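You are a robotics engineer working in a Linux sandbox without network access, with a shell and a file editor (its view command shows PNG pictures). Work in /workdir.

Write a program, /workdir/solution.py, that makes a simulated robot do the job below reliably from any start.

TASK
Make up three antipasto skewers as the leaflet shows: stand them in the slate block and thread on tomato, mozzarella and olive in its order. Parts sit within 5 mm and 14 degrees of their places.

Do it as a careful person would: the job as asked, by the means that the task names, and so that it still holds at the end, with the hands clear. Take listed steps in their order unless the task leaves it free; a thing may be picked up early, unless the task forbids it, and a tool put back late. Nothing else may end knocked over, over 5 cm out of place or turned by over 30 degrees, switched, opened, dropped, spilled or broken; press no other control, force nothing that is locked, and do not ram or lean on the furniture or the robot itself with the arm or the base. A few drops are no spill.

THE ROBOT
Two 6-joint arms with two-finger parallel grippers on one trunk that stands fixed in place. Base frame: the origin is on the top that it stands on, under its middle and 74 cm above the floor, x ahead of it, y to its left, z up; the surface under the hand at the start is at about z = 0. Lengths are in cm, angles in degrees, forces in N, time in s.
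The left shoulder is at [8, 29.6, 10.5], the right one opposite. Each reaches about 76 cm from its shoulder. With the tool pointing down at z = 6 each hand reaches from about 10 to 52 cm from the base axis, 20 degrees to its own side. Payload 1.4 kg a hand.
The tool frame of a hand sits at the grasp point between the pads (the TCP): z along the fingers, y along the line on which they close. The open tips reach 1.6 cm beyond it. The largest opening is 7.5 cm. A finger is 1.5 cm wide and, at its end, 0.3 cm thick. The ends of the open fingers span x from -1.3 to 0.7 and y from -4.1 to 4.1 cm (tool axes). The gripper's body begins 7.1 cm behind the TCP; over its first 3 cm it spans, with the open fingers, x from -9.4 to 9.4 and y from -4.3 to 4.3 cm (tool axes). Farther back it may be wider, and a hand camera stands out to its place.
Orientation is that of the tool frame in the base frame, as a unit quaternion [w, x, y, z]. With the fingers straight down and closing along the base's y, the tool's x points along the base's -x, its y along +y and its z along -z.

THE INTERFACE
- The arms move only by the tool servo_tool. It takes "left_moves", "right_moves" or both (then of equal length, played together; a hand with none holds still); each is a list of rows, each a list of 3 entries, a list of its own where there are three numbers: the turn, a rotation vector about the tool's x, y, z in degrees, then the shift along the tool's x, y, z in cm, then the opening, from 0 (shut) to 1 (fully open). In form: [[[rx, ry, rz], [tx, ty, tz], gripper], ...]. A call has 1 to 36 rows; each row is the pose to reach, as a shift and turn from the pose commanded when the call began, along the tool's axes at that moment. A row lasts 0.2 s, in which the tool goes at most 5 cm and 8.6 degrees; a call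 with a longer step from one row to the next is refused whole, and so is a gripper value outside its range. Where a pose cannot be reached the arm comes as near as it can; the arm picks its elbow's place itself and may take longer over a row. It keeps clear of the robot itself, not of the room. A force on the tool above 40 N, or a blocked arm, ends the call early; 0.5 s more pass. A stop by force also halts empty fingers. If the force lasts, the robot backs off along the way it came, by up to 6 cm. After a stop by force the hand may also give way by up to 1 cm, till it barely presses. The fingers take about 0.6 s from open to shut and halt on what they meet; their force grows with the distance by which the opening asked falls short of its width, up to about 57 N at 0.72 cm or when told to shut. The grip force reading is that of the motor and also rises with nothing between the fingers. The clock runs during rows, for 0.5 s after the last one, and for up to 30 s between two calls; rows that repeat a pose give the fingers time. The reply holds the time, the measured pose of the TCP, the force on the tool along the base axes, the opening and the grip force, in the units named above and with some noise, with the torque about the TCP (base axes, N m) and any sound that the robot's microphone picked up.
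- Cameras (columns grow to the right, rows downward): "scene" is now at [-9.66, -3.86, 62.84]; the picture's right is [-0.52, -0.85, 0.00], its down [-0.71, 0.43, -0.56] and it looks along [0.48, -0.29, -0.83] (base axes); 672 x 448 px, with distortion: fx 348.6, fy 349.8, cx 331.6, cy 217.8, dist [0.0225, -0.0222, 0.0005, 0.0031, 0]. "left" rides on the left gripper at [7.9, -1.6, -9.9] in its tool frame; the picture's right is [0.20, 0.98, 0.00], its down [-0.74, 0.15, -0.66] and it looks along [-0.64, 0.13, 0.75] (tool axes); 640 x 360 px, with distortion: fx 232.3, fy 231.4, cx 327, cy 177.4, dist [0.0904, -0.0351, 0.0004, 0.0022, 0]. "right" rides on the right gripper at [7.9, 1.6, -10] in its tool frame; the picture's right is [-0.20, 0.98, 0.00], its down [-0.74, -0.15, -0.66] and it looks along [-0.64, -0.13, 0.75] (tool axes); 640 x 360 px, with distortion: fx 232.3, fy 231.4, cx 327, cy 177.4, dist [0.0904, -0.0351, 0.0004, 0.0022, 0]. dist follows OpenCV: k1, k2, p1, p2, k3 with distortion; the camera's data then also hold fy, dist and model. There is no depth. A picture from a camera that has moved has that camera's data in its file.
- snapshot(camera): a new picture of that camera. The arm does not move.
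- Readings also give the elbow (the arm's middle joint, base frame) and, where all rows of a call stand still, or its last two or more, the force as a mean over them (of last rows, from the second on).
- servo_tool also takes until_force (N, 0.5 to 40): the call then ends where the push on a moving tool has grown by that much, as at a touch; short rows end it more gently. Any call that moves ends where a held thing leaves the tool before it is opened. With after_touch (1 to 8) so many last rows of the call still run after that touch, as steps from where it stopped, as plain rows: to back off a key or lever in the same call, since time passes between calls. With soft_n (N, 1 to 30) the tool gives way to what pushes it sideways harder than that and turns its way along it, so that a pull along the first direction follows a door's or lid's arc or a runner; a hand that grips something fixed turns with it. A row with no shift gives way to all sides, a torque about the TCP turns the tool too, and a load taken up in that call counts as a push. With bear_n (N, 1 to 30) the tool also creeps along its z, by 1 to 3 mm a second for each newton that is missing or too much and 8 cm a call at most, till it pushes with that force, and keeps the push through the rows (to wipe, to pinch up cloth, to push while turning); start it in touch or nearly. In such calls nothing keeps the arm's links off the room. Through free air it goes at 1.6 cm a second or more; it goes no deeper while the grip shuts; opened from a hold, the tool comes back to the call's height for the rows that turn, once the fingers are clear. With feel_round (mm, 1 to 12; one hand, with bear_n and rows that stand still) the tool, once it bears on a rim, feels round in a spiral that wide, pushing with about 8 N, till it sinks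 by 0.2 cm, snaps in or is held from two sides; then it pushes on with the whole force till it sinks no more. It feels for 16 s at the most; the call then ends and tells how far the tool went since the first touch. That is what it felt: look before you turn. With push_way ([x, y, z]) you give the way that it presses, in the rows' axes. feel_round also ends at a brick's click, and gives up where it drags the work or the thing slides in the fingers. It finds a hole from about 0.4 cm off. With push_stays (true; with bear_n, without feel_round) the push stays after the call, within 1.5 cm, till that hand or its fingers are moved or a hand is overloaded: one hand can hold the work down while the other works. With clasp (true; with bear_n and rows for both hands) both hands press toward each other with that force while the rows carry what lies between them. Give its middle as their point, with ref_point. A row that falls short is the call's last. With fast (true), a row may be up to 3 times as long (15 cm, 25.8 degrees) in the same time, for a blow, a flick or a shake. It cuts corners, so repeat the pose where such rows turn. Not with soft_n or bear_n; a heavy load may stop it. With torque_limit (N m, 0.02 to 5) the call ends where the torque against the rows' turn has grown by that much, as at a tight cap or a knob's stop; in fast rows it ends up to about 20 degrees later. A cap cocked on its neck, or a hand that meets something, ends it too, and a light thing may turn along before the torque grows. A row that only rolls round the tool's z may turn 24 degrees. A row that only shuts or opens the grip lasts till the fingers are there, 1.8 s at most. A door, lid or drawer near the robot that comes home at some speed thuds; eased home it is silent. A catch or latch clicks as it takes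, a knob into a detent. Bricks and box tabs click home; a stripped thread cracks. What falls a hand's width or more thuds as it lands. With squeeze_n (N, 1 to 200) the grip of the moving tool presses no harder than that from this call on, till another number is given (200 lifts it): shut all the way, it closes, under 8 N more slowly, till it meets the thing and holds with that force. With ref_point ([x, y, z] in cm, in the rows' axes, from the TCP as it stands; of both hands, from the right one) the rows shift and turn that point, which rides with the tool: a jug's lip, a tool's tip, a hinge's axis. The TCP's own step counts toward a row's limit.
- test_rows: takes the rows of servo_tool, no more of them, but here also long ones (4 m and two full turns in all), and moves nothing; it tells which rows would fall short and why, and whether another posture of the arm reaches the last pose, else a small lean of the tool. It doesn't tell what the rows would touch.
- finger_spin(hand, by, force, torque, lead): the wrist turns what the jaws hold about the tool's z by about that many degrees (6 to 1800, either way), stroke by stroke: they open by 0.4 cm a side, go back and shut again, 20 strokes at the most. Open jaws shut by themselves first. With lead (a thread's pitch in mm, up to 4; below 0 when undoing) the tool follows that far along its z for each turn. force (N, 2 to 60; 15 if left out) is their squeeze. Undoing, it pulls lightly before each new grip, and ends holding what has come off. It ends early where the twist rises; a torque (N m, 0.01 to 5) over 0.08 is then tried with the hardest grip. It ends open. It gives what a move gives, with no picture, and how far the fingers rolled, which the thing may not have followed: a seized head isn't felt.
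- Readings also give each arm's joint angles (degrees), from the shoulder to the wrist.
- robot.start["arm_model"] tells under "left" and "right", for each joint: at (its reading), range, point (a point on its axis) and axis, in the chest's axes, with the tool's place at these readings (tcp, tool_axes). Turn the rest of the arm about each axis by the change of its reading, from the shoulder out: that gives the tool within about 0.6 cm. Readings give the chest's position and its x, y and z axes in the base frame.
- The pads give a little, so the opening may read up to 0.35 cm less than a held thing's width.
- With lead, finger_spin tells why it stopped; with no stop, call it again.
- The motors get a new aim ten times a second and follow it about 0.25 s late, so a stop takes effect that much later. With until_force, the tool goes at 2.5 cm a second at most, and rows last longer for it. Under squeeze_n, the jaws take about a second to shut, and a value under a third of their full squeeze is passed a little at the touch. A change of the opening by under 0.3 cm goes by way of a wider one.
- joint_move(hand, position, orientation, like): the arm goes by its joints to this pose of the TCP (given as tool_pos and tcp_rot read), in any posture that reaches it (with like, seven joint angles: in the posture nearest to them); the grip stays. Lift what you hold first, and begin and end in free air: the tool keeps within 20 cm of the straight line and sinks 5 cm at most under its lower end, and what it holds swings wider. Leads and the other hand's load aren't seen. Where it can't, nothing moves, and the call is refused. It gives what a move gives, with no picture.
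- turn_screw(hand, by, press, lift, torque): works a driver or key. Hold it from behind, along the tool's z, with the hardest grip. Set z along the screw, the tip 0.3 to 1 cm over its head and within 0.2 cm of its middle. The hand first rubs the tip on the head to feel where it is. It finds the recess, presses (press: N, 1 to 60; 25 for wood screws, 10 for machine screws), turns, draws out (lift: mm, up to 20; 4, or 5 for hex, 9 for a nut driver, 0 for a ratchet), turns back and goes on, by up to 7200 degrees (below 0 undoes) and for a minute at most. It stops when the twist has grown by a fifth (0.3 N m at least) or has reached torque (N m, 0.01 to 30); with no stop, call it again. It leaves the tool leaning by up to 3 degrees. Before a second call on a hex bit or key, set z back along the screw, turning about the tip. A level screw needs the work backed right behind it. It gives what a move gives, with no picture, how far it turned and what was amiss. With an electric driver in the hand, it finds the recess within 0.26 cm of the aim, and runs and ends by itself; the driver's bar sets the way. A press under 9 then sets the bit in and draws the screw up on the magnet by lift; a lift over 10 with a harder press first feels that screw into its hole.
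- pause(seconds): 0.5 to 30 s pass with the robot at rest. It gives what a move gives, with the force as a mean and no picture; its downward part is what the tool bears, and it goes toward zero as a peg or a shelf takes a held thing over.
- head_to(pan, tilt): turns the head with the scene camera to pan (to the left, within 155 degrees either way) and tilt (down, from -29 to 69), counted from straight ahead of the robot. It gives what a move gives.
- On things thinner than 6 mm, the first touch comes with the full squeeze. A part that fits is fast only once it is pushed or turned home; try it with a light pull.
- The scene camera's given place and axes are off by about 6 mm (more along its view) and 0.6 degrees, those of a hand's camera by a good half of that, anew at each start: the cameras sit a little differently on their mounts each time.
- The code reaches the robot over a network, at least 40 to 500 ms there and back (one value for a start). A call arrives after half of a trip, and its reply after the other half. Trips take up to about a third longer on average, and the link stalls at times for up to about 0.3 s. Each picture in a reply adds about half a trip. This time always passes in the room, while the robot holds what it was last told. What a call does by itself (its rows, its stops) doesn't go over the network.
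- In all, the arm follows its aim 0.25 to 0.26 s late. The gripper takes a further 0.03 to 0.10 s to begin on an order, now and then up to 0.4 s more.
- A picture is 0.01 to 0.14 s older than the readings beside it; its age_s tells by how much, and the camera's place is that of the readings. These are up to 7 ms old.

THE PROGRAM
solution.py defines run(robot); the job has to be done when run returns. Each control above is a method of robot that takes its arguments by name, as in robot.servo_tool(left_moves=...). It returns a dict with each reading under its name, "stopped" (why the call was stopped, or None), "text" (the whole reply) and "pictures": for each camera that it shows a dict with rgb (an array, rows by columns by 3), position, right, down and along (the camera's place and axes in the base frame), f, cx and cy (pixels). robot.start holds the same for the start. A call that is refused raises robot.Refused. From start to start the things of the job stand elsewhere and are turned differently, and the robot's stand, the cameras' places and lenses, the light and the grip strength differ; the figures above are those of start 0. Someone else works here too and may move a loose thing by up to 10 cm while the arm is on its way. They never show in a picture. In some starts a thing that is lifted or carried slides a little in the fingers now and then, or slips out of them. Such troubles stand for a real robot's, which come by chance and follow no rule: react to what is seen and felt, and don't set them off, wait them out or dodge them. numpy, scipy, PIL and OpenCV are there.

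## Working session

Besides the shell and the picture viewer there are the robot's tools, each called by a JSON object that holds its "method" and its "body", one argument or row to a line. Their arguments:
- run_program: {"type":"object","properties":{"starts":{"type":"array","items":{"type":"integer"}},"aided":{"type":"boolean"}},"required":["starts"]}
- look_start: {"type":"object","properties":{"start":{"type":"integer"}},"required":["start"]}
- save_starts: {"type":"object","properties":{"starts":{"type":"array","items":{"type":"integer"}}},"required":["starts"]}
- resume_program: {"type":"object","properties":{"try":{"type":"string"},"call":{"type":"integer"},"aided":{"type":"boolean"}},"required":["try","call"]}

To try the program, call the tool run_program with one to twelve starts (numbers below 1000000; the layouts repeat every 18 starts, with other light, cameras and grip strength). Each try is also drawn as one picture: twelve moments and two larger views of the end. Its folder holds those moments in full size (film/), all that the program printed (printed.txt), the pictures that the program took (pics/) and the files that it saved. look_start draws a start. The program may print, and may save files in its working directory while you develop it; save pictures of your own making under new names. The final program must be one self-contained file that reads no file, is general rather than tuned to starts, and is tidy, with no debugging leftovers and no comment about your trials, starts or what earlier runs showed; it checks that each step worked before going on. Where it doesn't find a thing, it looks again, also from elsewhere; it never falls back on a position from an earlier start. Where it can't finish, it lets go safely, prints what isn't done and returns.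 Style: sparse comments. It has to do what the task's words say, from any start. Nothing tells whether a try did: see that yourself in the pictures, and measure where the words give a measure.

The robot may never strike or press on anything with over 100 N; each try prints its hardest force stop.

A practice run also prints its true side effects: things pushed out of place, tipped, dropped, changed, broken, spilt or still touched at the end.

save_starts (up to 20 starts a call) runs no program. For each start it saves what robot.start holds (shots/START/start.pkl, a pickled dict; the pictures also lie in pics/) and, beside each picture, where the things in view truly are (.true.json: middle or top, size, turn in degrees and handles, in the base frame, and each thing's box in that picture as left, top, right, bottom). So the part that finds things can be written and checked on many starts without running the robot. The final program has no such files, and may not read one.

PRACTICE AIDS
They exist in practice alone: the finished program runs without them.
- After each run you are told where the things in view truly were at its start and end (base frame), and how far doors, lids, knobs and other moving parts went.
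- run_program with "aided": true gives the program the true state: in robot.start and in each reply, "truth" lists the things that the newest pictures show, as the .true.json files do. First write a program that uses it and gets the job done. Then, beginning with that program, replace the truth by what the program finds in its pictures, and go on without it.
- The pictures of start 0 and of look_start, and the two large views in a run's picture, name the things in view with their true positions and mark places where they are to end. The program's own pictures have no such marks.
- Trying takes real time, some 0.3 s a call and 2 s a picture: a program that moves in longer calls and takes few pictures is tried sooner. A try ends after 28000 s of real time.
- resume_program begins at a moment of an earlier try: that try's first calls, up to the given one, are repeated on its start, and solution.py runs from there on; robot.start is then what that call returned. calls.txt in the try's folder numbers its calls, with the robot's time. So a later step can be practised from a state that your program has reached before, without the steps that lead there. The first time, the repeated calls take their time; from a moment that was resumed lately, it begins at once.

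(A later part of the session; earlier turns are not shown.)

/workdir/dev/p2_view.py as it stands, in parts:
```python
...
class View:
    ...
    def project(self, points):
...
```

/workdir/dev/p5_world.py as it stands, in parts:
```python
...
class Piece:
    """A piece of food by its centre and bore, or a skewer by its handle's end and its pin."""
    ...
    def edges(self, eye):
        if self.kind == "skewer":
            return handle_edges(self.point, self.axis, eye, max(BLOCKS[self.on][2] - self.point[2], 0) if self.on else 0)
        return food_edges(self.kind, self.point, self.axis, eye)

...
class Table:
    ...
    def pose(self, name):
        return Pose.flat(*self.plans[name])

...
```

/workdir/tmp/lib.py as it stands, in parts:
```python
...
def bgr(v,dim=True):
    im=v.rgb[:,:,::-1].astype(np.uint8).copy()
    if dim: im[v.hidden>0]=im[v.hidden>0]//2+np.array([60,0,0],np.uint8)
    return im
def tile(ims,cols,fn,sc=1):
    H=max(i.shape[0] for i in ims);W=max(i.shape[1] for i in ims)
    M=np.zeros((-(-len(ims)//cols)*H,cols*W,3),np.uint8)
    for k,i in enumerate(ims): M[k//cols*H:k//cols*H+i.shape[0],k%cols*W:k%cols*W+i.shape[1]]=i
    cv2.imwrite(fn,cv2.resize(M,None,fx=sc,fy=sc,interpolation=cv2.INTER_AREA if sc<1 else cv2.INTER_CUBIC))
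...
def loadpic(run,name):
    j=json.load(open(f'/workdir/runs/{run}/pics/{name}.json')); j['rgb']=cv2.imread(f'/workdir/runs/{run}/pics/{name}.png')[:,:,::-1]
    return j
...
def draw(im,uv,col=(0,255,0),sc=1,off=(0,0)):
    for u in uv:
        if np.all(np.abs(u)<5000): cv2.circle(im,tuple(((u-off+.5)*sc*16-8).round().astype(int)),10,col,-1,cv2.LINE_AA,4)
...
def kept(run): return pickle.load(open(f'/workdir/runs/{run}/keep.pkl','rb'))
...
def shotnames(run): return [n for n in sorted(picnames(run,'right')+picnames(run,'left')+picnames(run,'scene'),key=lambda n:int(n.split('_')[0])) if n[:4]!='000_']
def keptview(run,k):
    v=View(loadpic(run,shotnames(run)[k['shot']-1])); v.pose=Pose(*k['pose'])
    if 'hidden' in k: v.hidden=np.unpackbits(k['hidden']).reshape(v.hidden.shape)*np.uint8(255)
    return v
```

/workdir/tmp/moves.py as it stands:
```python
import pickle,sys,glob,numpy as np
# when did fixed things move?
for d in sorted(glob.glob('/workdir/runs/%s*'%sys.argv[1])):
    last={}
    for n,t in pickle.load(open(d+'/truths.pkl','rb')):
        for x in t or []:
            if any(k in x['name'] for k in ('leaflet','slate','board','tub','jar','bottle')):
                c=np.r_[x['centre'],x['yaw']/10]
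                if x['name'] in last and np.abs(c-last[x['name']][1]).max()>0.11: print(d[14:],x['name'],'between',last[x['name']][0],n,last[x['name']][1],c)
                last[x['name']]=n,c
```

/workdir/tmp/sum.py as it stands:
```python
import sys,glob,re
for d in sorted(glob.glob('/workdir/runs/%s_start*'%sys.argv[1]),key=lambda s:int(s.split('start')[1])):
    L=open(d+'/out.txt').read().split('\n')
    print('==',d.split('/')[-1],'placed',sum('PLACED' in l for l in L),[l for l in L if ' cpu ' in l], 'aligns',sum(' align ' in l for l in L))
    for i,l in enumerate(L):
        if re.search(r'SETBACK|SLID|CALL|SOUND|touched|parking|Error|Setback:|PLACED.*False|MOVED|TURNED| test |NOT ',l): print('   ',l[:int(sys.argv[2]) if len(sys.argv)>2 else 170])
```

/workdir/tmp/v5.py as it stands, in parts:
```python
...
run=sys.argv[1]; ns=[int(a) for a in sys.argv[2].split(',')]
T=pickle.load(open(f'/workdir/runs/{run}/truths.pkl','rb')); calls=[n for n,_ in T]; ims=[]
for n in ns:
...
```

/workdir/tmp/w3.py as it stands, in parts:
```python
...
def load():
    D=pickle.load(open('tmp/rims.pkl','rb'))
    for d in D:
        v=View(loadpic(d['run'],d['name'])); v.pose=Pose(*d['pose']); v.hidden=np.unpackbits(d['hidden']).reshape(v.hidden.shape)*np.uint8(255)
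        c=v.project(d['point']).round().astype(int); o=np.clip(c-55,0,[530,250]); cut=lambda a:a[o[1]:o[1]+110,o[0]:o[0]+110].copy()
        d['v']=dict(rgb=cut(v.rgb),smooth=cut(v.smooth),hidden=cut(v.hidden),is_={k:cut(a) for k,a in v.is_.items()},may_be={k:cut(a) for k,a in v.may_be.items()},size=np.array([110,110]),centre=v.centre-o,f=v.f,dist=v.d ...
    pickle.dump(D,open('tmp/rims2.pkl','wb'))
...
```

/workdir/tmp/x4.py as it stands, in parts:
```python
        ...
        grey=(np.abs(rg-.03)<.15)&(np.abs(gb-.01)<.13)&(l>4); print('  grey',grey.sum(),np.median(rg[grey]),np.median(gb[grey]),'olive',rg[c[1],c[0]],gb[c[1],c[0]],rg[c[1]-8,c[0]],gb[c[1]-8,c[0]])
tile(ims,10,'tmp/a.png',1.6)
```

{"method": "run_program", "body": {
  "starts": [108,111,112,113,114,115,118,120,125],
  "aided": true
}}

```text
start 108: the program ran to its end; ended at 547 s after 342 calls; force stops 0; side effects: none; picture: runs/021_start108/film.png
truly, at the start (base frame, cm): buffet skewer middle [48.8, -39.6, 7.3], turned -45.0 degrees; cherry tomato middle [10.0, -1.1, 1.3], turned -43.0 degrees; mozzarella ball middle [40.8, -20.7, 1.3], turned 137.0 degrees; pitted olive middle [32.0, -12.2, 1.4], turned 120.0 degrees; buffet skewer middle [52.7, -43.5, 7.3], turned -45.0 degrees; pitted olive middle [19.8, -23.2, 1.4], turned 9.0 degrees; mozzarella ball middle [4.8, -14.0, 1.3], turned -89.0 degrees; cherry tomato middle [25.7, -35.1, 1.3], turned 53.0 degrees; buffet skewer middle [56.6, -47.4, 7.3], turned -45.0 degrees; cherry tomato middle [25.4, 5.4, 1.3], turned 105.0 degrees; mozzarella ball middle [33.2, -2.8, 1.3], turned -59.0 degrees; pitted olive middle [9.6, -16.0, 1.4], turned -54.0 degrees; slate block middle [36.4, -27.2, 1.4], turned -45.0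 degrees; mozzarella tub middle [38.0, 30.9, 3.8], turned -54.0 degrees; green olives jar middle [27.9, 42.1, 8.0], turned -38.0 degrees; leaflet middle [59.9, -15.3, 13.3], turned -49.0 degrees
truly, at the end (base frame, cm): buffet skewer middle [41.7, -32.5, 7.7], turned -37.0 degrees; cherry tomato middle [31.2, -22.0, 5.9], turned 164.0 degrees; mozzarella ball middle [36.5, -27.2, 8.6], turned 164.0 degrees; pitted olive middle [31.0, -21.9, 11.1], turned 177.0 degrees; buffet skewer middle [36.4, -27.2, 7.7], turned -25.0 degrees; pitted olive middle [41.9, -32.5, 11.1], turned 0.0 degrees; mozzarella ball middle [31.1, -22.0, 8.5], turned -85.0 degrees; cherry tomato middle [36.4, -27.1, 11.1], turned 73.0 degrees; buffet skewer middle [31.1, -21.9, 7.7], turned -8.0 degrees; cherry tomato middle [41.6, -32.4, 5.9], turned 40.0 degrees; mozzarella ball middle [41.7, -32.4, 8.5], turned -114.0 degrees; pitted olive middle [36.5, -27.1, 6.0], turned -94.0 degrees; green olives jar middle [27.9, 42.1, 8.0], turned -38.0 degrees; mozzarella tub middle [38.0, 30.9, 3.8], turned -54.0 degrees; slate block middle [36.4, -27.2, 1.4], turned -45.0 degrees; beech board middle [21.2, -8.5, 0.6], turned -45.0 degrees
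All three skewers are made up.

start 111: the program ran to its end; ended at 561 s after 337 calls; force stops 0; side effects: none; picture: runs/021_start111/film.png
truly, at the start (base frame, cm): cherry tomato middle [14.6, -19.2, 1.3], turned -92.0 degrees; mozzarella ball middle [46.7, -21.8, 1.3], turned 133.0 degrees; pitted olive middle [17.2, -11.4, 2.6], turned 82.0 degrees; pitted olive middle [20.7, -15.2, 2.6], turned 149.0 degrees; mozzarella ball middle [41.1, -18.5, 1.3], turned -92.0 degrees; cherry tomato middle [10.3, 0.0, 1.3], turned 34.0 degrees; buffet skewer middle [56.6, -47.4, 7.3], turned -45.0 degrees; cherry tomato middle [28.5, -3.1, 2.5], turned -32.0 degrees; mozzarella ball middle [25.7, -27.4, 1.3], turned -147.0 degrees; pitted olive middle [36.1, -12.8, 1.4], turned -71.0 degrees; slate block middle [36.4, -27.2, 1.4], turned -45.0 degrees; mozzarella tub middle [38.0, 30.9, 3.8], turned -54.0 degrees; green olives jar middle [27.9, 42.1, 8.0], turned -38.0 degrees; leaflet middle [52.3, -1.2, 13.3], turned -39.0 degrees; beech board middle [21.5, -7.9, 0.6], turned -49.0 degrees
truly, at the end (base frame, cm): buffet skewer middle [41.8, -32.5, 7.7], turned -36.0 degrees; cherry tomato middle [41.6, -32.6, 5.9], turned -116.0 degrees; mozzarella ball middle [36.5, -27.1, 8.6], turned 141.0 degrees; pitted olive middle [36.4, -27.2, 6.0], turned 28.0 degrees; buffet skewer middle [36.4, -27.2, 7.7], turned -23.0 degrees; pitted olive middle [41.7, -32.5, 11.1], turned 109.0 degrees; mozzarella ball middle [41.7, -32.5, 8.5], turned -105.0 degrees; cherry tomato middle [36.3, -27.1, 11.1], turned -16.0 degrees; buffet skewer middle [31.1, -21.9, 7.7], turned -8.0 degrees; cherry tomato middle [31.0, -22.0, 5.9], turned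 -56.0 degrees; mozzarella ball middle [31.2, -21.8, 8.5], turned -167.0 degrees; pitted olive middle [31.2, -21.8, 11.1], turned -84.0 degrees; green olives jar middle [27.9, 42.1, 8.0], turned -38.0 degrees; mozzarella tub middle [38.0, 30.9, 3.8], turned -54.0 degrees; slate block middle [36.4, -27.2, 1.4], turned -45.0 degrees; beech board middle [21.5, -7.9, 0.6], turned -49.0 degrees
All three skewers are made up.

start 112: the program ran to its end; ended at 1229 s after 725 calls; force stops 0; side effects: none; picture: runs/021_start112/film.png
truly, at the start (base frame, cm): cherry tomato middle [34.6, -18.0, 1.3], turned 1.0 degrees; mozzarella ball middle [42.1, -20.9, 1.3], turned -112.0 degrees; pitted olive middle [14.4, -8.0, 1.4], turned -103.0 degrees; mozzarella ball middle [17.3, 4.2, 2.5], turned -6.0 degrees; cherry tomato middle [23.6, 13.7, 1.3], turned -104.0 degrees; buffet skewer middle [26.5, -53.5, 7.3], turned -90.0 degrees; cherry tomato middle [42.7, 10.8, 1.3], turned -47.0 degrees; mozzarella ball middle [11.5, -0.1, 1.3], turned 53.0 degrees; pitted olive middle [19.6, -35.0, 1.4], turned 102.0 degrees; slate block middle [26.5, -25.0, 1.4], turned -90.0 degrees; leaflet middle [60.5, -21.3, 13.3], turned -78.0 degrees; green olives jar middle [69.5, 30.0, 8.0], turned -83.0 degrees; mozzarella tub middle [68.7, 15.0, 3.8], turned -99.0 degrees; beech board middle [23.2, -0.8, 0.6], turned -78.0 degrees
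truly, at the end (base frame, cm): buffet skewer middle [26.5, -32.5, 7.7], turned -66.0 degrees; cherry tomato middle [26.4, -17.4, 5.9], turned 8.0 degrees; mozzarella ball middle [26.6, -24.9, 8.6], turned -122.0 degrees; pitted olive middle [26.6, -32.5, 11.1], turned -120.0 degrees; buffet skewer middle [26.5, -25.0, 7.7], turned -36.0 degrees; pitted olive middle [13.4, -30.7, 1.4], turned -33.0 degrees; mozzarella ball middle [26.5, -32.4, 8.5], turned -83.0 degrees; cherry tomato middle [26.6, -32.4, 5.9], turned -176.0 degrees; buffet skewer middle [26.5, -17.5, 7.7], turned -12.0 degrees; cherry tomato middle [26.6, -24.9, 11.1], turned -81.0 degrees; mozzarella ball middle [26.3, -17.4, 8.5], turned 77.0 degrees; pitted olive middle [26.5, -24.9, 6.0], turned 94.0 degrees; slate block middle [26.5, -25.0, 1.4], turned -90.0 degrees; beech board middle [23.2, -0.8, 0.6], turned -78.0 degrees
Not done: no olive was found
  still missing: olive at hole 3

start 113: the program ran to its end; ended at 815 s after 576 calls; force stops 0; side effects: none; picture: runs/021_start113/film.png
truly, at the start (base frame, cm): buffet skewer middle [24.0, 14.8, 7.3], turned -135.0 degrees; cherry tomato middle [63.8, 42.2, 1.3], turned -72.0 degrees; mozzarella ball middle [49.6, 41.4, 2.5], turned -11.0 degrees; pitted olive middle [38.5, 12.0, 1.4], turned 97.0 degrees; buffet skewer middle [20.2, 11.0, 7.3], turned -135.0 degrees; pitted olive middle [35.3, 15.6, 1.4], turned 0.0 degrees; mozzarella ball middle [29.3, 38.6, 1.3], turned 132.0 degrees; cherry tomato middle [72.5, 40.7, 1.3], turned -31.0 degrees; buffet skewer middle [16.3, 7.1, 7.3], turned -135.0 degrees; cherry tomato middle [50.4, 30.1, 1.3], turned -73.0 degrees; mozzarella ball middle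 [44.8, 49.5, 2.5], turned -137.0 degrees; pitted olive middle [62.2, 30.1, 1.4], turned 156.0 degrees; balsamic bottle middle [25.4, -42.4, 11.8], turned -132.0 degrees; slate block middle [36.4, 27.2, 1.4], turned -135.0 degrees; beech board middle [50.8, 48.0, 0.6], turned -137.0 degrees; leaflet middle [55.3, -1.6, 13.3], turned -136.0 degrees
truly, at the end (base frame, cm): buffet skewer middle [41.7, 32.6, 7.7], turned -89.0 degrees; cherry tomato middle [41.7, 32.7, 5.9], turned -109.0 degrees; mozzarella ball middle [41.7, 32.6, 8.5], turned -21.0 degrees; pitted olive middle [36.5, 27.3, 6.0], turned 122.0 degrees; buffet skewer middle [31.2, 22.0, 7.7], turned -99.0 degrees; pitted olive middle [31.2, 22.0, 11.1], turned 25.0 degrees; mozzarella ball middle [31.2, 22.0, 8.5], turned 94.0 degrees; cherry tomato middle [36.3, 27.2, 11.1], turned -45.0 degrees; buffet skewer middle [36.4, 27.3, 7.7], turned -72.0 degrees; cherry tomato middle [31.2, 21.9, 5.9], turned -111.0 degrees; mozzarella ball middle [36.6, 27.3, 8.6], turned -169.0 degrees; pitted olive middle [41.8, 32.6, 11.1], turned 162.0 degrees; balsamic bottle middle [25.4, -42.4, 11.8], turned -132.0 degrees; slate block middle [36.4, 27.2, 1.4], turned -135.0 degrees; beech board middle [50.9, 48.0, 0.6], turned -137.0 degrees
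All three skewers are made up.

start 114: the program ran to its end; ended at 558 s after 372 calls; force stops 0; side effects: none; picture: runs/021_start114/film.png
truly, at the start (base frame, cm): buffet skewer middle [24.0, 14.8, 7.3], turned -135.0 degrees; cherry tomato middle [52.1, 41.6, 2.5], turned -104.0 degrees; mozzarella ball middle [65.7, 38.3, 1.3], turned -56.0 degrees; pitted olive middle [45.6, 18.7, 1.4], turned -101.0 degrees; buffet skewer middle [20.2, 11.0, 7.3], turned -135.0 degrees; pitted olive middle [33.3, 9.1, 1.4], turned -138.0 degrees; mozzarella ball middle [40.3, 15.6, 1.3], turned 73.0 degrees; cherry tomato middle [52.2, 29.4, 1.3], turned 115.0 degrees; buffet skewer middle [16.3, 7.1, 7.3], turned -135.0 degrees; cherry tomato middle [36.2, 46.1, 1.3], turned 53.0 degrees; mozzarella ball middle [41.6, 21.7, 1.3], turned 60.0 degrees; pitted olive middle [40.1, 42.9, 1.4], turned 82.0 degrees; balsamic bottle middle [25.4, -42.4, 11.8], turned -132.0 degrees; leaflet middle [60.6, 5.9, 13.3], turned -130.0 degrees; beech board middle [54.4, 47.2, 0.6], turned -126.0 degrees; slate block middle [36.4, 27.2, 1.4], turned -135.0 degrees
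truly, at the end (base frame, cm): buffet skewer middle [41.7, 32.6, 7.7], turned -90.0 degrees; cherry tomato middle [31.2, 21.9, 5.9], turned -135.0 degrees; mozzarella ball middle [41.8, 32.7, 8.5], turned -93.0 degrees; pitted olive middle [41.9, 32.6, 11.1], turned -91.0 degrees; buffet skewer middle [31.2, 21.9, 7.7], turned -99.0 degrees; pitted olive middle [31.3, 21.9, 11.1], turned -120.0 degrees; mozzarella ball middle [31.3, 22.1, 8.5], turned 78.0 degrees; cherry tomato middle [36.4, 27.3, 11.1], turned 110.0 degrees; buffet skewer middle [36.4, 27.3, 7.7], turned -73.0 degrees; cherry tomato middle [41.7, 32.7, 5.9], turned 28.0 degrees; mozzarella ball middle [36.4, 27.2, 8.6], turned 78.0 degrees; pitted olive middle [36.5, 27.3, 6.0], turned 59.0 degrees; balsamic bottle middle [25.4, -42.4, 11.8], turned -132.0 degrees; slate block middle [36.4, 27.2, 1.4], turned -135.0 degrees
All three skewers are made up.

start 115: the program ran to its end; ended at 679 s after 436 calls; force stops 0; side effects: none; picture: runs/021_start115/film.png
truly, at the start (base frame, cm): buffet skewer middle [14.8, -17.0, 7.3], turned 135.0 degrees; cherry tomato middle [39.5, -26.5, 1.3], turned 52.0 degrees; mozzarella ball middle [20.6, -47.4, 1.3], turned 157.0 degrees; pitted olive middle [31.0, -16.1, 1.4], turned -123.0 degrees; buffet skewer middle [11.0, -13.1, 7.3], turned 135.0 degrees; pitted olive middle [31.7, -21.2, 1.4], turned 120.0 degrees; mozzarella ball middle [51.4, -44.6, 2.5], turned -118.0 degrees; cherry tomato middle [52.3, -57.9, 1.3], turned 155.0 degrees; buffet skewer middle [7.1, -9.2, 7.3], turned 135.0 degrees; cherry tomato middle [42.9, -32.8, 1.3], turned -176.0 degrees; mozzarella ball middle [32.0, -58.6, 1.3], turned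 69.0 degrees; pitted olive middle [31.9, -51.9, 1.4], turned 30.0 degrees; leaflet middle [-0.2, -51.1, 13.3], turned 138.0 degrees; mozzarella tub middle [25.7, -87.5, 3.8], turned 126.0 degrees; beech board middle [42.4, -48.1, 0.6], turned 135.0 degrees; slate block middle [27.2, -29.3, 1.4], turned 135.0 degrees
truly, at the end (base frame, cm): buffet skewer middle [27.2, -29.4, 7.7], turned 89.0 degrees; cherry tomato middle [22.0, -24.1, 5.9], turned 67.0 degrees; mozzarella ball middle [22.0, -24.0, 8.5], turned -152.0 degrees; pitted olive middle [27.2, -29.4, 6.0], turned -157.0 degrees; buffet skewer middle [21.9, -24.0, 7.7], turned 73.0 degrees; pitted olive middle [32.7, -34.7, 11.1], turned 110.0 degrees; mozzarella ball middle [32.6, -34.7, 8.5], turned -109.0 degrees; cherry tomato middle [32.5, -34.8, 5.9], turned 178.0 degrees; cherry tomato middle [27.3, -29.3, 11.1], turned -130.0 degrees; mozzarella ball middle [27.4, -29.4, 8.6], turned 111.0 degrees; pitted olive middle [22.0, -24.0, 11.1], turned -2.0 degrees; leaflet middle [-0.2, -51.1, 13.3], turned 138.0 degrees; slate block middle [27.2, -29.3, 1.4], turned 135.0 degrees; beech board middle [42.4, -48.1, 0.6], turned 135.0 degrees
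All three skewers are made up.

start 118: the program ran to its end; ended at 814 s after 423 calls; force stops 0; side effects: none; picture: runs/021_start118/film.png
truly, at the start (base frame, cm): cherry tomato middle [38.0, -14.3, 1.3], turned -101.0 degrees; mozzarella ball middle [4.6, -12.9, 1.3], turned -35.0 degrees; pitted olive middle [12.8, -20.7, 1.4], turned 179.0 degrees; pitted olive middle [31.3, -0.9, 1.4], turned -65.0 degrees; mozzarella ball middle [10.7, 0.1, 1.3], turned 22.0 degrees; cherry tomato middle [37.0, -5.2, 1.3], turned 99.0 degrees; buffet skewer middle [56.6, -47.4, 7.3], turned -45.0 degrees; cherry tomato middle [20.7, -20.5, 2.5], turned 24.0 degrees; mozzarella ball middle [29.5, -10.1, 2.5], turned 121.0 degrees; pitted olive middle [27.4, -33.3, 1.4], turned 67.0 degrees; mozzarella tub middle [38.0, 30.9, 3.8], turned -54.0 degrees; slate block middle [36.4, -27.2, 1.4], turned -45.0 degrees; green olives jar middle [27.9, 42.1, 8.0], turned -38.0 degrees; beech board middle [21.1, -10.3, 0.6], turned -49.0 degrees; leaflet middle [55.4, 2.2, 13.3], turned -36.0 degrees
truly, at the end (base frame, cm): buffet skewer middle [36.5, -27.2, 7.7], turned -27.0 degrees; cherry tomato middle [31.1, -22.0, 5.9], turned -121.0 degrees; mozzarella ball middle [36.5, -27.3, 8.6], turned -108.0 degrees; pitted olive middle [12.8, -20.7, 1.4], turned 179.0 degrees; buffet skewer middle [41.8, -32.5, 7.7], turned -33.0 degrees; pitted olive middle [41.8, -32.5, 11.1], turned -118.0 degrees; mozzarella ball middle [31.1, -21.8, 8.5], turned -143.0 degrees; cherry tomato middle [41.6, -32.6, 5.9], turned 57.0 degrees; buffet skewer middle [31.1, -21.9, 7.7], turned -7.0 degrees; cherry tomato middle [36.3, -27.2, 11.1], turned 20.0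 degrees; mozzarella ball middle [41.7, -32.5, 8.5], turned 76.0 degrees; pitted olive middle [36.6, -27.3, 6.0], turned 91.0 degrees; green olives jar middle [27.9, 42.1, 8.0], turned -38.0 degrees; mozzarella tub middle [38.0, 30.9, 3.8], turned -54.0 degrees; slate block middle [36.4, -27.2, 1.4], turned -45.0 degrees; beech board middle [21.1, -10.4, 0.6], turned -49.0 degrees
Not done: the olive is no longer where it was
  still missing: olive at hole 3

start 120: the program ran to its end; ended at 590 s after 364 calls; force stops 0; side effects: none; picture: runs/021_start120/film.png
truly, at the start (base frame, cm): buffet skewer middle [48.8, -39.6, 7.3], turned -45.0 degrees; cherry tomato middle [41.1, -7.0, 1.3], turned 27.0 degrees; mozzarella ball middle [26.7, -30.5, 1.3], turned -131.0 degrees; pitted olive middle [34.7, -4.3, 1.4], turned -1.0 degrees; buffet skewer middle [52.7, -43.5, 7.3], turned -45.0 degrees; pitted olive middle [16.4, 2.3, 1.4], turned 177.0 degrees; mozzarella ball middle [10.3, -0.8, 1.3], turned -110.0 degrees; cherry tomato middle [18.8, -26.6, 1.3], turned -130.0 degrees; cherry tomato middle [9.6, -11.8, 1.4], turned 87.0 degrees; mozzarella ball middle [31.7, 1.4, 1.3], turned -136.0 degrees; pitted olive middle [49.6, -35.2, 1.4], turned -84.0 degrees; slate block middle [36.4, -27.2, 1.4], turned -45.0 degrees; mozzarella tub middle [38.0, 30.9, 3.8], turned -54.0 degrees; green olives jar middle [27.9, 42.1, 8.0], turned -38.0 degrees; beech board middle [21.2, -8.5, 0.6], turned -45.0 degrees; leaflet middle [65.8, -9.1, 13.3], turned -48.0 degrees
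truly, at the end (base frame, cm): buffet skewer middle [36.4, -27.2, 7.7], turned -27.0 degrees; cherry tomato middle [41.8, -32.6, 5.9], turned -12.0 degrees; mozzarella ball middle [36.5, -27.2, 8.6], turned -102.0 degrees; pitted olive middle [36.5, -27.2, 6.0], turned -30.0 degrees; buffet skewer middle [41.7, -32.5, 7.7], turned -33.0 degrees; pitted olive middle [41.7, -32.6, 11.1], turned 64.0 degrees; mozzarella ball middle [31.3, -21.8, 8.5], turned 92.0 degrees; cherry tomato middle [36.3, -27.1, 11.1], turned -101.0 degrees; buffet skewer middle [31.1, -21.9, 7.7], turned -6.0 degrees; cherry tomato middle [31.1, -21.9, 5.9], turned 60.0 degrees; mozzarella ball middle [41.8, -32.6, 8.5], turned 166.0 degrees; pitted olive middle [31.2, -21.8, 11.1], turned -128.0 degrees; green olives jar middle [27.9, 42.1, 8.0], turned -38.0 degrees; mozzarella tub middle [38.0, 30.9, 3.8], turned -54.0 degrees; slate block middle [36.4, -27.2, 1.4], turned -45.0 degrees; beech board middle [21.2, -8.5, 0.6], turned -45.0 degrees
All three skewers are made up.

start 125: the program ran to its end; ended at 1224 s after 686 calls; force stops 0; side effects: none; picture: runs/021_start125/film.png
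truly, at the start (base frame, cm): buffet skewer middle [24.0, 14.8, 7.3], turned -135.0 degrees; cherry tomato middle [51.6, 45.3, 2.5], turned 145.0 degrees; mozzarella ball middle [66.1, 49.0, 1.3], turned -179.0 degrees; pitted olive middle [70.0, 43.0, 1.4], turned 32.0 degrees; buffet skewer middle [20.2, 11.0, 7.3], turned -135.0 degrees; pitted olive middle [36.1, 16.8, 1.4], turned 124.0 degrees; mozzarella ball middle [29.4, 34.9, 1.3], turned 166.0 degrees; cherry tomato middle [38.7, 48.5, 1.3], turned 114.0 degrees; buffet skewer middle [16.3, 7.1, 7.3], turned -135.0 degrees; cherry tomato middle [45.7, 18.0, 1.3], turned -120.0 degrees; mozzarella ball middle [38.3, 44.6, 1.4], turned -51.0 degrees; pitted olive middle [48.0, 41.4, 2.6], turned 142.0 degrees; leaflet middle [50.6, -2.2, 13.3], turned -147.0 degrees; balsamic bottle middle [25.4, -42.4, 11.8], turned -132.0 degrees; slate block middle [36.4, 27.2, 1.4], turned -135.0 degrees; beech board middle [55.2, 42.4, 0.6], turned -135.0 degrees
truly, at the end (base frame, cm): buffet skewer middle [41.7, 32.5, 7.7], turned -91.0 degrees; cherry tomato middle [41.8, 32.6, 5.9], turned 152.0 degrees; mozzarella ball middle [36.5, 27.2, 8.6], turned 177.0 degrees; pitted olive middle [70.0, 43.0, 1.4], turned 32.0 degrees; buffet skewer middle [31.2, 21.9, 7.7], turned -101.0 degrees; pitted olive middle [31.3, 21.9, 11.1], turned 131.0 degrees; mozzarella ball middle [31.2, 21.9, 8.5], turned 138.0 degrees; cherry tomato middle [36.4, 27.3, 11.1], turned 80.0 degrees; buffet skewer middle [36.4, 27.2, 7.7], turned -75.0 degrees; cherry tomato middle [31.2, 21.9, 5.9], turned -131.0 degrees; mozzarella ball middle [41.9, 32.5, 8.5], turned -76.0 degrees; pitted olive middle [36.5, 27.3, 6.0], turned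 115.0 degrees; balsamic bottle middle [25.4, -42.4, 11.8], turned -132.0 degrees; slate block middle [36.4, 27.2, 1.4], turned -135.0 degrees; leaflet middle [49.5, -1.5, 13.3], turned -150.0 degrees
Not done: the bore of the olive could not be seen
  still missing: olive at hole 3
```

```bash
cd /workdir; python3 tmp/sum.py 021 130 | awk '{k=$0; sub(/^ *[0-9]+ /,"",k); if(c[k]++<3 || /==/) print; if(/==/) delete c}'; PYTHONPATH=$PYTHONPATH:tmp python3 tmp/moves.py 021
```

```text
== 021_start108 placed 12 ['342 cpu 107.72356424899999 pictures 103'] aligns 23
    227     test right hand would fall short: row 10 (row 10: the arm would meet the robot's body; short by 0.6 cm and 1.0 degrees; no
    259     test right hand would fall short: row 13 (row 13: the arm would meet the robot's body; short by 1.1 cm and 2.0 degrees; no
== 021_start111 placed 12 ['337 cpu 89.936910529 pictures 101'] aligns 21
== 021_start112 placed 11 ['725 cpu 151.94534901300003 pictures 210'] aligns 26
    240 SETBACK the mozzarella is no longer where it was
    252 SETBACK the mozzarella is no longer where it was
    267 SETBACK the mozzarella is no longer where it was
    321 SETBACK something is in the way of the mozzarella
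    355 parking 4.94 [24.62 -6.6   3.19] [-0. -0.  1.] [ 0.  0. -1.]
    425 SLID olive 11 14 16 16 [-0.01 -0.01 -0.02] 1.0
    455 SETBACK the olive is no longer where it was
    466 SETBACK the olive is no longer where it was
    477 SETBACK the olive is no longer where it was
    563 SETBACK no olive was found
    616 SETBACK no olive was found
    669 SETBACK no olive was found
    722 NOT DONE no olive was found
== 021_start113 placed 12 ['576 cpu 123.19504445599999 pictures 168'] aligns 20
    267 SETBACK the olive is no longer where it was
    317 SETBACK the bore of the tomato could not be seen
    345 SETBACK the bore of the tomato could not be seen
    373 SETBACK the bore of the tomato could not be seen
    513 parking 4.62 [41.53 50.04  2.73] [ 0. -0.  1.] [-0.77 -0.   -0.64]
== 021_start114 placed 12 ['372 cpu 79.56827350500001 pictures 105'] aligns 22
    253 SETBACK the arm was stopped on its way: fell short
== 021_start115 placed 12 ['436 cpu 112.50380045499999 pictures 123'] aligns 22
    221    CALL servo_tool stopped: stopped in row 7 (right hand): the held thing left the tool; the commanded pose is now the measure
    221 SETBACK the arm was stopped on its way: stopped in row 7 (right hand): the held thing left the tool; the commanded pose is now
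    239 SETBACK the mozzarella is no longer where it was
    345 SETBACK something is in the way of the tomato
    392 parking 4.9 [ 34.04 -47.81   3.06] [ 0.   -0.01  1.  ] [-0.01 -0.01 -1.  ]
== 021_start118 placed 11 ['423 cpu 112.272549847 pictures 124'] aligns 23
    321 SETBACK the olive is no longer where it was
    332 SETBACK the olive is no longer where it was
    343 SETBACK the olive is no longer where it was
    420 NOT DONE the olive is no longer where it was
== 021_start120 placed 12 ['364 cpu 87.223849371 pictures 110'] aligns 20
    233 SETBACK something is in the way of the mozzarella
    248 SETBACK the mozzarella is no longer where it was
    274 SLID mozzarella 12 17 15 16 [-0.03 -0.01  0.02] 0.0
== 021_start125 placed 11 ['686 cpu 150.40725039499998 pictures 199'] aligns 18
    105 SETBACK the tomato is no longer where it was
    223 SETBACK something is in the way of the mozzarella
    237 SETBACK the mozzarella is no longer where it was
    254 SETBACK something is in the way of the mozzarella
    268 SETBACK the mozzarella is no longer where it was
    292 parking 4.59 [29.91 34.45  1.58] [-0.01  0.    1.  ] [-0.7   0.   -0.71]
    296 SLID mozzarella 9 14 12 13 [-0.07  0.03  0.28] 1.0
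    342 parking 3.26 [30.75 35.14  1.63] [ 0.01 -0.18  0.98] [ 0.77 -0.01 -0.64]
    430 SETBACK there is no room to grasp the olive
    458 SETBACK the bore of the olive could not be seen
    486 SETBACK the bore of the olive could not be seen
    514 SETBACK the bore of the olive could not be seen
    682 NOT DONE the bore of the olive could not be seen
```

```bash
cd /workdir && p(){ awk -v a=$2 -v b=$3 '$1>=a && $1<=b' runs/021_start$1/out.txt | grep -v -E "sight|searched|anchor|audit" | cut -c1-190; echo; }; p 118 312 333; p 112 232 268; p 112 312 322; p 112 448 480; p 113 305 318; p 125 422 445; p 120 226 249;  p 114 246 254
```

```text
312   regard tomato 1.0 17 moved [-0.    0.01  0.01] depth 0.03 at [-0.31  0.04  0.65] 2.91
312 align [-0.02 -0.01  0.05] ('TRUE off', array([-0.19, -0.11,  2.1 ]), 'err', array([ 0.17,  0.1 , -0.05]), 0)
314   regard tomato 0.94 15 moved [ 0.01 -0.    0.01] depth 0.0 at [-0.3   0.03  0.66] 2.91
314 onto False -2.3974498542387046 [ 1.4 -1.   1.6] (array([ 36.3, -27.3,  13.3]), 1)
315 lowered False 11.44788508274209 [ 1.7 -0.6  1.2]
318 there tomato 31 0.86 True [ 0.04 -0.01 -0.01] (array([ 36.3, -27.2,  11.1]), 0)
318 PLACED tomato 1
321 track olive 17 36 False [-0.15  0.09  0.09] [ 12.12 -20.67   1.44] 0.0 (array([ 12.8, -20.7,   1.4]), 0)
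321 SETBACK the olive is no longer where it was
332 track olive 18 36 False [ 0.09 -0.17  0.09] [ 12.37 -20.93   1.44] 0.0 (array([ 12.8, -20.7,   1.4]), 0)
332 SETBACK the olive is no longer where it was

233   regard mozzarella 1.0 16 moved [-0.01  0.   -0.02] depth -0.04 at [ 0.   -0.07  0.68] 2.83
233 onto False -2.4604806250988407 [ 2.1 -0.5  1.7] (array([ 26.5, -32.4,  13.2]), 2)
234 lowered False 8.86456393749049 [ 2.2 -1.2  2.4]
237 there mozzarella 35 0.97 True [0.1  0.12 0.03] (array([ 26.5, -32.4,   8.5]), 0)
237 PLACED mozzarella 0
240 SETBACK the mozzarella is no longer where it was
252 track mozzarella 10 36 False [-0.68 -0.53 -0.09] [ -6.98 -59.06   1.17] 0.0 (array([ 26.5, -32.4,   8.5]), 0)
252 SETBACK the mozzarella is no longer where it was
264 examine mozzarella True [ 42.86 -20.85   1.08] [-0.09 -0.01  1.  ] 0.85 [ 0. -0.  1.] (array([ 42.1, -20.9,   1.3]), 0)
265   grasp mozzarella [ 42.86 -20.85   1.08] lean 15.0 pitch 15.0 yaw 0.0 2.14
267 track mozzarella 0 36 False [0. 0. 0.] [ 42.71 -20.87   1.26] 0.0 (array([ 44.4, -12.7,   1.3]), 0)
267 SETBACK the mozzarella is no longer where it was

316 examine mozzarella True [12.43  0.29  1.26] [-0.03 -0.05  1.  ] 1.31 [ 0. -0.  1.] (array([11.5, -0.1,  1.3]), 0)
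317   grasp mozzarella [12.43  0.29  1.26] lean 20.0 pitch 20.0 yaw -30.0 1.85
319 track mozzarella 30 36 True [-0.1  -0.08  0.13] [12.63  0.19  1.39] 0.0 (array([11.5, -0.1,  1.3]), 0)
321 track mozzarella 32 36 True [-0.13 -0.11  0.15] [12.69  0.13  1.41] 0.0 (array([11.5, -0.1,  1.3]), 0)
321 SETBACK something is in the way of the mozzarella

448   regard tomato 0.78 14 moved [ 0.02 -0.    0.05] depth 0.09 at [-0.54 -0.03  0.78] 3.03
448 onto False -2.5065643613676016 [0.8 1.  1.1] (array([ 26.6, -24.9,  13.2]), 1)
449 lowered False 11.281643397365732 [1.3 1.3 2.4]
452 there tomato 30 0.83 True [0.17 0.04 0.01] (array([ 26.6, -24.9,  11.1]), 0)
452 PLACED tomato 1
455 track olive 5 36 False [ 0.62 -0.57  0.5 ] [ 15.06 -31.09   1.85] 0.0 (array([ 13.4, -30.7,   1.4]), 0)
455 SETBACK the olive is no longer where it was
466 track olive 5 30 False [-0.38  0.52 -0.35] [ 14.06 -30.     1.  ] 0.0 (array([ 13.4, -30.7,   1.4]), 0)
466 SETBACK the olive is no longer where it was
477 track olive 6 36 False [-0.1  -0.1   0.02] [ 14.34 -30.61   1.37] 0.0 (array([ 13.4, -30.7,   1.4]), 0)
477 SETBACK the olive is no longer where it was

305 examine tomato True [72.09 41.36  1.27] [-0.28 -0.38 -0.88] 0.44 [0. 0. 1.] (array([72.5, 40.7,  1.3]), 0)
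308 examine tomato True [72.2  41.54  1.53] [0.09 0.02 1.  ] 0.09 [-0.  0.  1.] (array([72.5, 40.7,  1.3]), 0)
311 examine tomato True [72.3  41.49  1.4 ] [-0.3  -0.42 -0.86] 0.33 [0. 0. 1.] (array([72.5, 40.7,  1.3]), 0)
314 examine tomato True [72.04 41.47  1.5 ] [-0.03  0.01  1.  ] 0.32 [-0.  0.  1.] (array([72.5, 40.7,  1.3]), 0)
317 track tomato 32 36 True [-0.27 -0.37  0.14] [72.18 41.21  1.44] 0.0 (array([72.5, 40.7,  1.3]), 0)
317 examine tomato False [72.18 41.21  1.3 ] [0.18 0.07 0.98] 0.18 [-0.  0.  1.] (array([72.5, 40.7,  1.3]), 0)
317 SETBACK the bore of the tomato could not be seen

424 there tomato 35 0.97 True [ 0.08  0.17 -0.02] (array([36.4, 27.3, 11.1]), 0)
424 PLACED tomato 1
427 examine olive True [70.93 43.25  1.53] [-0.03  0.07  1.  ] 0.59 [0. 0. 1.] (array([70. , 43. ,  1.4]), 0)
430 examine olive True [70.99 42.77  1.5 ] [-0.32 -0.46 -0.82] 0.91 [-0.  0.  1.] (array([70. , 43. ,  1.4]), 0)
430 SETBACK there is no room to grasp the olive
443 examine olive True [70.99 42.96  1.5 ] [-0.34 -0.89  0.29] 0.46 [0. 0. 1.] (array([70. , 43. ,  1.4]), 0)

228 examine mozzarella True [ 8.15 -0.83  1.22] [-0.02 -0.08  1.  ] 1.09 [0. 0. 1.] (array([10.3, -0.8,  1.3]), 0)
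229   grasp mozzarella [ 8.15 -0.83  1.22] lean 30.0 pitch 30.0 yaw 90.0 1.6
231 track mozzarella 33 36 True [ 0.35 -0.06  0.25] [ 7.76 -1.24  1.51] 0.0 (array([10.3, -0.8,  1.3]), 0)
233 track mozzarella 21 36 True [-0.6   0.13 -0.32] [ 6.1  -0.96  0.94] 0.0 (array([10.3, -0.8,  1.3]), 0)
233 SETBACK something is in the way of the mozzarella
245 examine mozzarella True [ 8.15 -0.75  1.23] [-0.04 -0.09  1.  ] 1.04 [0. 0. 1.] (array([10.3, -0.8,  1.3]), 0)
246   grasp mozzarella [ 8.15 -0.75  1.23] lean 30.0 pitch 30.0 yaw 90.0 1.6
248 track mozzarella 10 36 True [-0.64  0.09 -0.43] [ 7.55 -0.67  0.83] 0.0 (array([10.3, -0.8,  1.3]), 0)
248 SETBACK the mozzarella is no longer where it was

248 there mozzarella 36 1.0 True [0.09 0.   0.03] (array([36.4, 27.2,  8.6]), 0)
248 PLACED mozzarella 1
251 examine mozzarella True [65.52 38.92  1.2 ] [-0.11 -0.    0.99] 0.82 [ 0. -0.  1.] (array([65.7, 38.3,  1.3]), 180)
252   grasp mozzarella [65.52 38.92  1.2 ] lean 35.0 pitch 35.0 yaw 0.0 1.86
253 SETBACK the arm was stopped on its way: fell short
```

```bash
cd /workdir && cat > tmp/v6.py <<'EOF'
from lib import *
# run:n,run:n ... [scale] [cols]  whole shots
ims=[]
for a in sys.argv[1].split(','):
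    run,n=a.split(':'); run=run.replace('/','_start'); n=int(n)
    T=pickle.load(open(f'/workdir/runs/{run}/truths.pkl','rb')); calls=[n for n,_ in T]
    i=int(np.argmin(np.abs(np.array(calls)-n))); name=shotnames(run)[i]
    K=[k for k in kept(run) if k['shot']==i+1]
    v=keptview(run,K[0]) if K else View(loadpic(run,name)); im=cv2.resize(bgr(v),(640,360)) if not K else bgr(v)
    for k in K: draw(im,v.project(Piece(k['kind'],k['point'],k['axis'],on=k.get('on')).edges(v.pose.p)[0]))
    cv2.putText(im,'%s:%d'%(run[9:],calls[i]),(4,20),0,.7,(0,255,255),2); ims.append(im)
tile(ims,int(sys.argv[3]) if len(sys.argv)>3 else 2,'tmp/a.png',float(sys.argv[2]) if len(sys.argv)>2 else 1)
EOF
PYTHONPATH=$PYTHONPATH:tmp python3 tmp/v6.py 021/118:321,021/112:240,021/112:455,021/113:308,021/125:435,021/120:248 1
```

```text
(no output)
```

View /workdir/tmp/a.png

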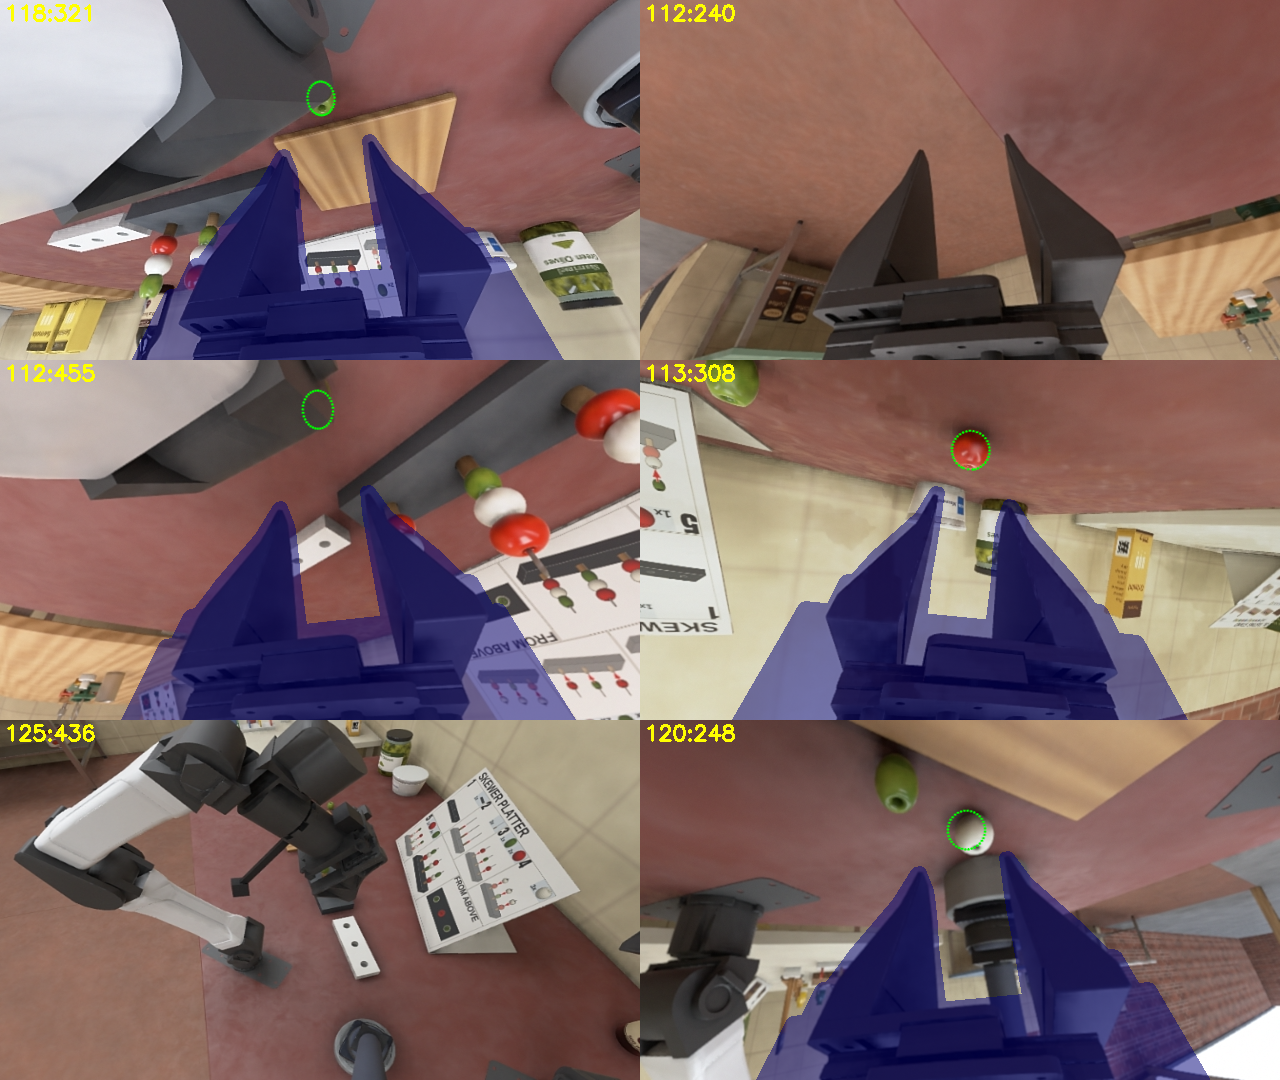

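```bash
cd /workdir && cat > tmp/tl.py <<'EOF'
import pickle,sys,numpy as np
# timeline of things: run name-part
d='/workdir/runs/'+sys.argv[1].replace('/','_start'); seen=[]
for n,t in pickle.load(open(d+'/truths.pkl','rb')):
    for x in t or []:
        if sys.argv[2] in x['name'] and x['centre'][2]<float(sys.argv[3] if len(sys.argv)>3 else 99):
            c=np.array(x['centre']); m=[s for s in seen if np.abs(s[0]-c).max()<0.11]
            if m: m[0][2]=n
            else: seen.append([c,n,n,x['tilt'],x['yaw']])
for s in seen: print(*s)
EOF
python3 tmp/tl.py 021/112 pitted 3; python3 tmp/tl.py 021/125 leaflet;  python3 tmp/tl.py 021/115 ball 4; awk '$1>=200 && $1<=275' runs/021_start120/out.txt | cut -c1-170 | grep -v -E "regard|anchor|searched" | head -60; awk '$1>=205 && $1<=240' runs/021_start115/out.txt | cut -c1-170 | grep -v -E "sight|anchor|searched|audit"
```

```text
[14.4 -8.   1.4] 4 402 0 -103.0
[ 13.4 -30.7   1.4] 4 725 0 -33.0
[ 19.6 -35.    1.4] 4 156 0 102.0
[49.5 -1.5 13.3] 4 686 0 -150.0
[ 20.6 -47.4   1.3] 4 237 0 157.0
[ 51.4 -44.6   2.5] 4 187 0 -118.0
[ 32.  -58.6   1.3] 4 214 0 69.0
[ 31.6 -58.4   3.9] 219 219 1 68.0
[ 31.8 -60.    1.3] 228 255 0 57.0
[ 24.5 -44.2   1.3] 239 284 0 157.0
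[ 31.7 -59.6   3.8] 260 260 1 59.0
200     sight slate 90 90 0.8
200     sight holder 30 26 0.5
200       audit slate [-1.85 -0.61] -0.2 board [-2.02 -0.49] -0.2 [1, 2, 2]
200 examine mozzarella True [ 24.96 -31.13   1.12] [-0.07 -0.    1.  ] 1.13 [0. 0. 1.] (array([ 26.7, -30.5,   1.3]), 0)
201   grasp mozzarella [ 24.96 -31.13   1.12] lean 15.0 pitch 15.0 yaw -10.0 2.1
203     sight slate 108 103 1.8
203     sight holder 79 76 0.6
203       audit slate [-1.86 -0.6 ] -0.2 board [-2.02 -0.49] -0.2 [1, 2, 2]
203 track mozzarella 32 36 True [ 0.19 -0.07 -0.26] [ 25.1  -31.21   1.  ] 0.0 (array([ 26.7, -30.5,   1.3]), 0)
205     sight slate 106 100 3.0
205     sight holder 71 65 0.9
205       audit slate [-1.88 -0.59] -0.2 board [-2.02 -0.49] -0.2 [1, 2, 2]
205 track mozzarella 30 36 True [ 0.12 -0.05 -0.13] [ 25.01 -31.18   1.13] 0.0 (array([ 26.7, -30.5,   1.3]), 0)
209     sight slate 104 102 2.1
209     sight holder 43 38 0.2
214     sight slate 67 66 2.2
214     sight holder 100 99 2.1
214 align [-0.06 -0.16  0.14] ('TRUE off', array([-0.12, -0.29,  2.1 ]), 'err', array([0.05, 0.14, 0.  ]), 0)
219     sight slate 66 65 1.8
219     sight holder 100 100 1.6
219 align [-0.01 -0.05  0.04] ('TRUE off', array([-0.02, -0.2 ,  2.  ]), 'err', array([ 0.  ,  0.16, -0.  ]), 0)
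221     sight slate 72 71 0.9
221     sight holder 97 97 1.4
221 onto False -2.31152350220699 [ 1.2 -0.6  2.2] (array([ 36.4, -27.3,  13.4]), 1)
222 lowered False 9.03106424283342 [-0.3 -0.2  0.7]
225     sight slate 78 76 1.5
225     sight holder 101 101 0.6
225 there mozzarella 36 1.0 True [ 0.14 -0.02  0.07] (array([ 36.5, -27.2,   8.6]), 0)
225 PLACED mozzarella 1
228       audit slate [-1.91 -0.54] -0.1 board [-2.02 -0.49] -0.2 [1, 1, 2]
228 examine mozzarella True [ 8.15 -0.83  1.22] [-0.02 -0.08  1.  ] 1.09 [0. 0. 1.] (array([10.3, -0.8,  1.3]), 0)
229   grasp mozzarella [ 8.15 -0.83  1.22] lean 30.0 pitch 30.0 yaw 90.0 1.6
231       audit slate [-1.91 -0.54] -0.1 board [-2.02 -0.49] -0.2 [1, 1, 2]
231 track mozzarella 33 36 True [ 0.35 -0.06  0.25] [ 7.76 -1.24  1.51] 0.0 (array([10.3, -0.8,  1.3]), 0)
233       audit slate [-1.91 -0.54] -0.1 board [-2.02 -0.49] -0.2 [1, 1, 2]
233 track mozzarella 21 36 True [-0.6   0.13 -0.32] [ 6.1  -0.96  0.94] 0.0 (array([10.3, -0.8,  1.3]), 0)
233 SETBACK something is in the way of the mozzarella
241       audit slate [-1.91 -0.54] -0.1 board [-2.02 -0.49] -0.2 [1, 1, 2]
245       audit slate [-1.91 -0.54] -0.1 board [-2.02 -0.49] -0.2 [1, 1, 2]
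245 examine mozzarella True [ 8.15 -0.75  1.23] [-0.04 -0.09  1.  ] 1.04 [0. 0. 1.] (array([10.3, -0.8,  1.3]), 0)
246   grasp mozzarella [ 8.15 -0.75  1.23] lean 30.0 pitch 30.0 yaw 90.0 1.6
248       audit slate [-1.91 -0.54] -0.1 board [-2.02 -0.49] -0.2 [1, 1, 2]
248 track mozzarella 10 36 True [-0.64  0.09 -0.43] [ 7.55 -0.67  0.83] 0.0 (array([10.3, -0.8,  1.3]), 0)
248 SETBACK the mozzarella is no longer where it was
256       audit slate [-1.91 -0.54] -0.1 board [-2.02 -0.49] -0.2 [1, 1, 2]
260       audit slate [-1.91 -0.54] -0.1 board [-2.02 -0.49] -0.2 [1, 1, 2]
260 examine mozzarella True [ 8.1  -0.82  1.21] [-0.02 -0.09  1.  ] 1.11 [ 0. -0.  1.] (array([10.3, -0.8,  1.3]), 0)
261   grasp mozzarella [ 8.1  -0.82  1.21] lean 30.0 pitch 30.0 yaw 90.0 1.6
263       audit slate [-1.91 -0.54] -0.1 board [-2.02 -0.49] -0.2 [1, 1, 2]
263 track mozzarella 34 36 True [ 0.33 -0.06  0.23] [ 7.74 -1.2   1.49] 0.0 (array([10.3, -0.8,  1.3]), 0)
265       audit slate [-1.91 -0.54] -0.1 board [-2.02 -0.49] -0.2 [1, 1, 2]
265 track mozzarella 32 36 True [ 0.05 -0.04  0.37] [ 7.79 -1.25  1.63] 0.0 (array([10.3, -0.8,  1.3]), 0)
274     sight slate 65 62 1.5
274     sight holder 90 87 0.7
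274 SLID mozzarella 12 17 15 16 [-0.03 -0.01  0.02] 0.0
274 align [-0.08 -0.1  -0.  ] ('TRUE off', array([-0.11, -0.08,  2.  ]), 'err', array([ 0.03, -0.  , -0.04]), 2)
206 there mozzarella 33 0.92 True [ 0.1  -0.    0.08] (array([ 32.6, -34.7,   8.5]), 0)
206 PLACED mozzarella 0
209 examine mozzarella True [ 32.05 -58.87   1.3 ] [0.02 0.1  0.99] 1.74 [-0.  0.  1.] (array([ 32. , -58.6,   1.3]), 0)
210   grasp mozzarella [ 32.05 -58.87   1.3 ] lean 20.0 pitch 20.0 yaw 0.0 2.16
212 track mozzarella 36 36 True [-0.11  0.15  0.19] [ 32.06 -58.82   1.45] 0.0 (array([ 32. , -58.6,   1.3]), 0)
214 track mozzarella 36 36 True [-0.14  0.2   0.21] [ 32.17 -58.67   1.47] 0.0 (array([ 32. , -58.6,   1.3]), 0)
219   regard mozzarella 0.93 14 moved [ 0.13 -0.05 -0.23] depth -0.25 at [-0.05  0.04  0.51] 2.78
221    CALL servo_tool stopped: stopped in row 7 (right hand): the held thing left the tool; the commanded pose is now the measured one
221 SETBACK the arm was stopped on its way: stopped in row 7 (right hand): the held thing left the tool; the commanded pose is now the measured one
234 examine mozzarella True [ 20.77 -47.42   1.25] [0.03 0.08 1.  ] 1.91 [-0.  0.  1.] (array([ 20.6, -47.4,   1.3]), 0)
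235   grasp mozzarella [ 20.77 -47.42   1.25] lean 20.0 pitch 20.0 yaw 0.0 2.16
237 track mozzarella 36 36 True [-0.03  0.05  0.06] [ 20.76 -47.42   1.32] 0.0 (array([ 20.6, -47.4,   1.3]), 0)
239 track mozzarella 0 36 False [0. 0. 0.] [ 20.76 -47.42   1.26] 0.0 (array([ 24.5, -44.2,   1.3]), 0)
239 SETBACK the mozzarella is no longer where it was
```

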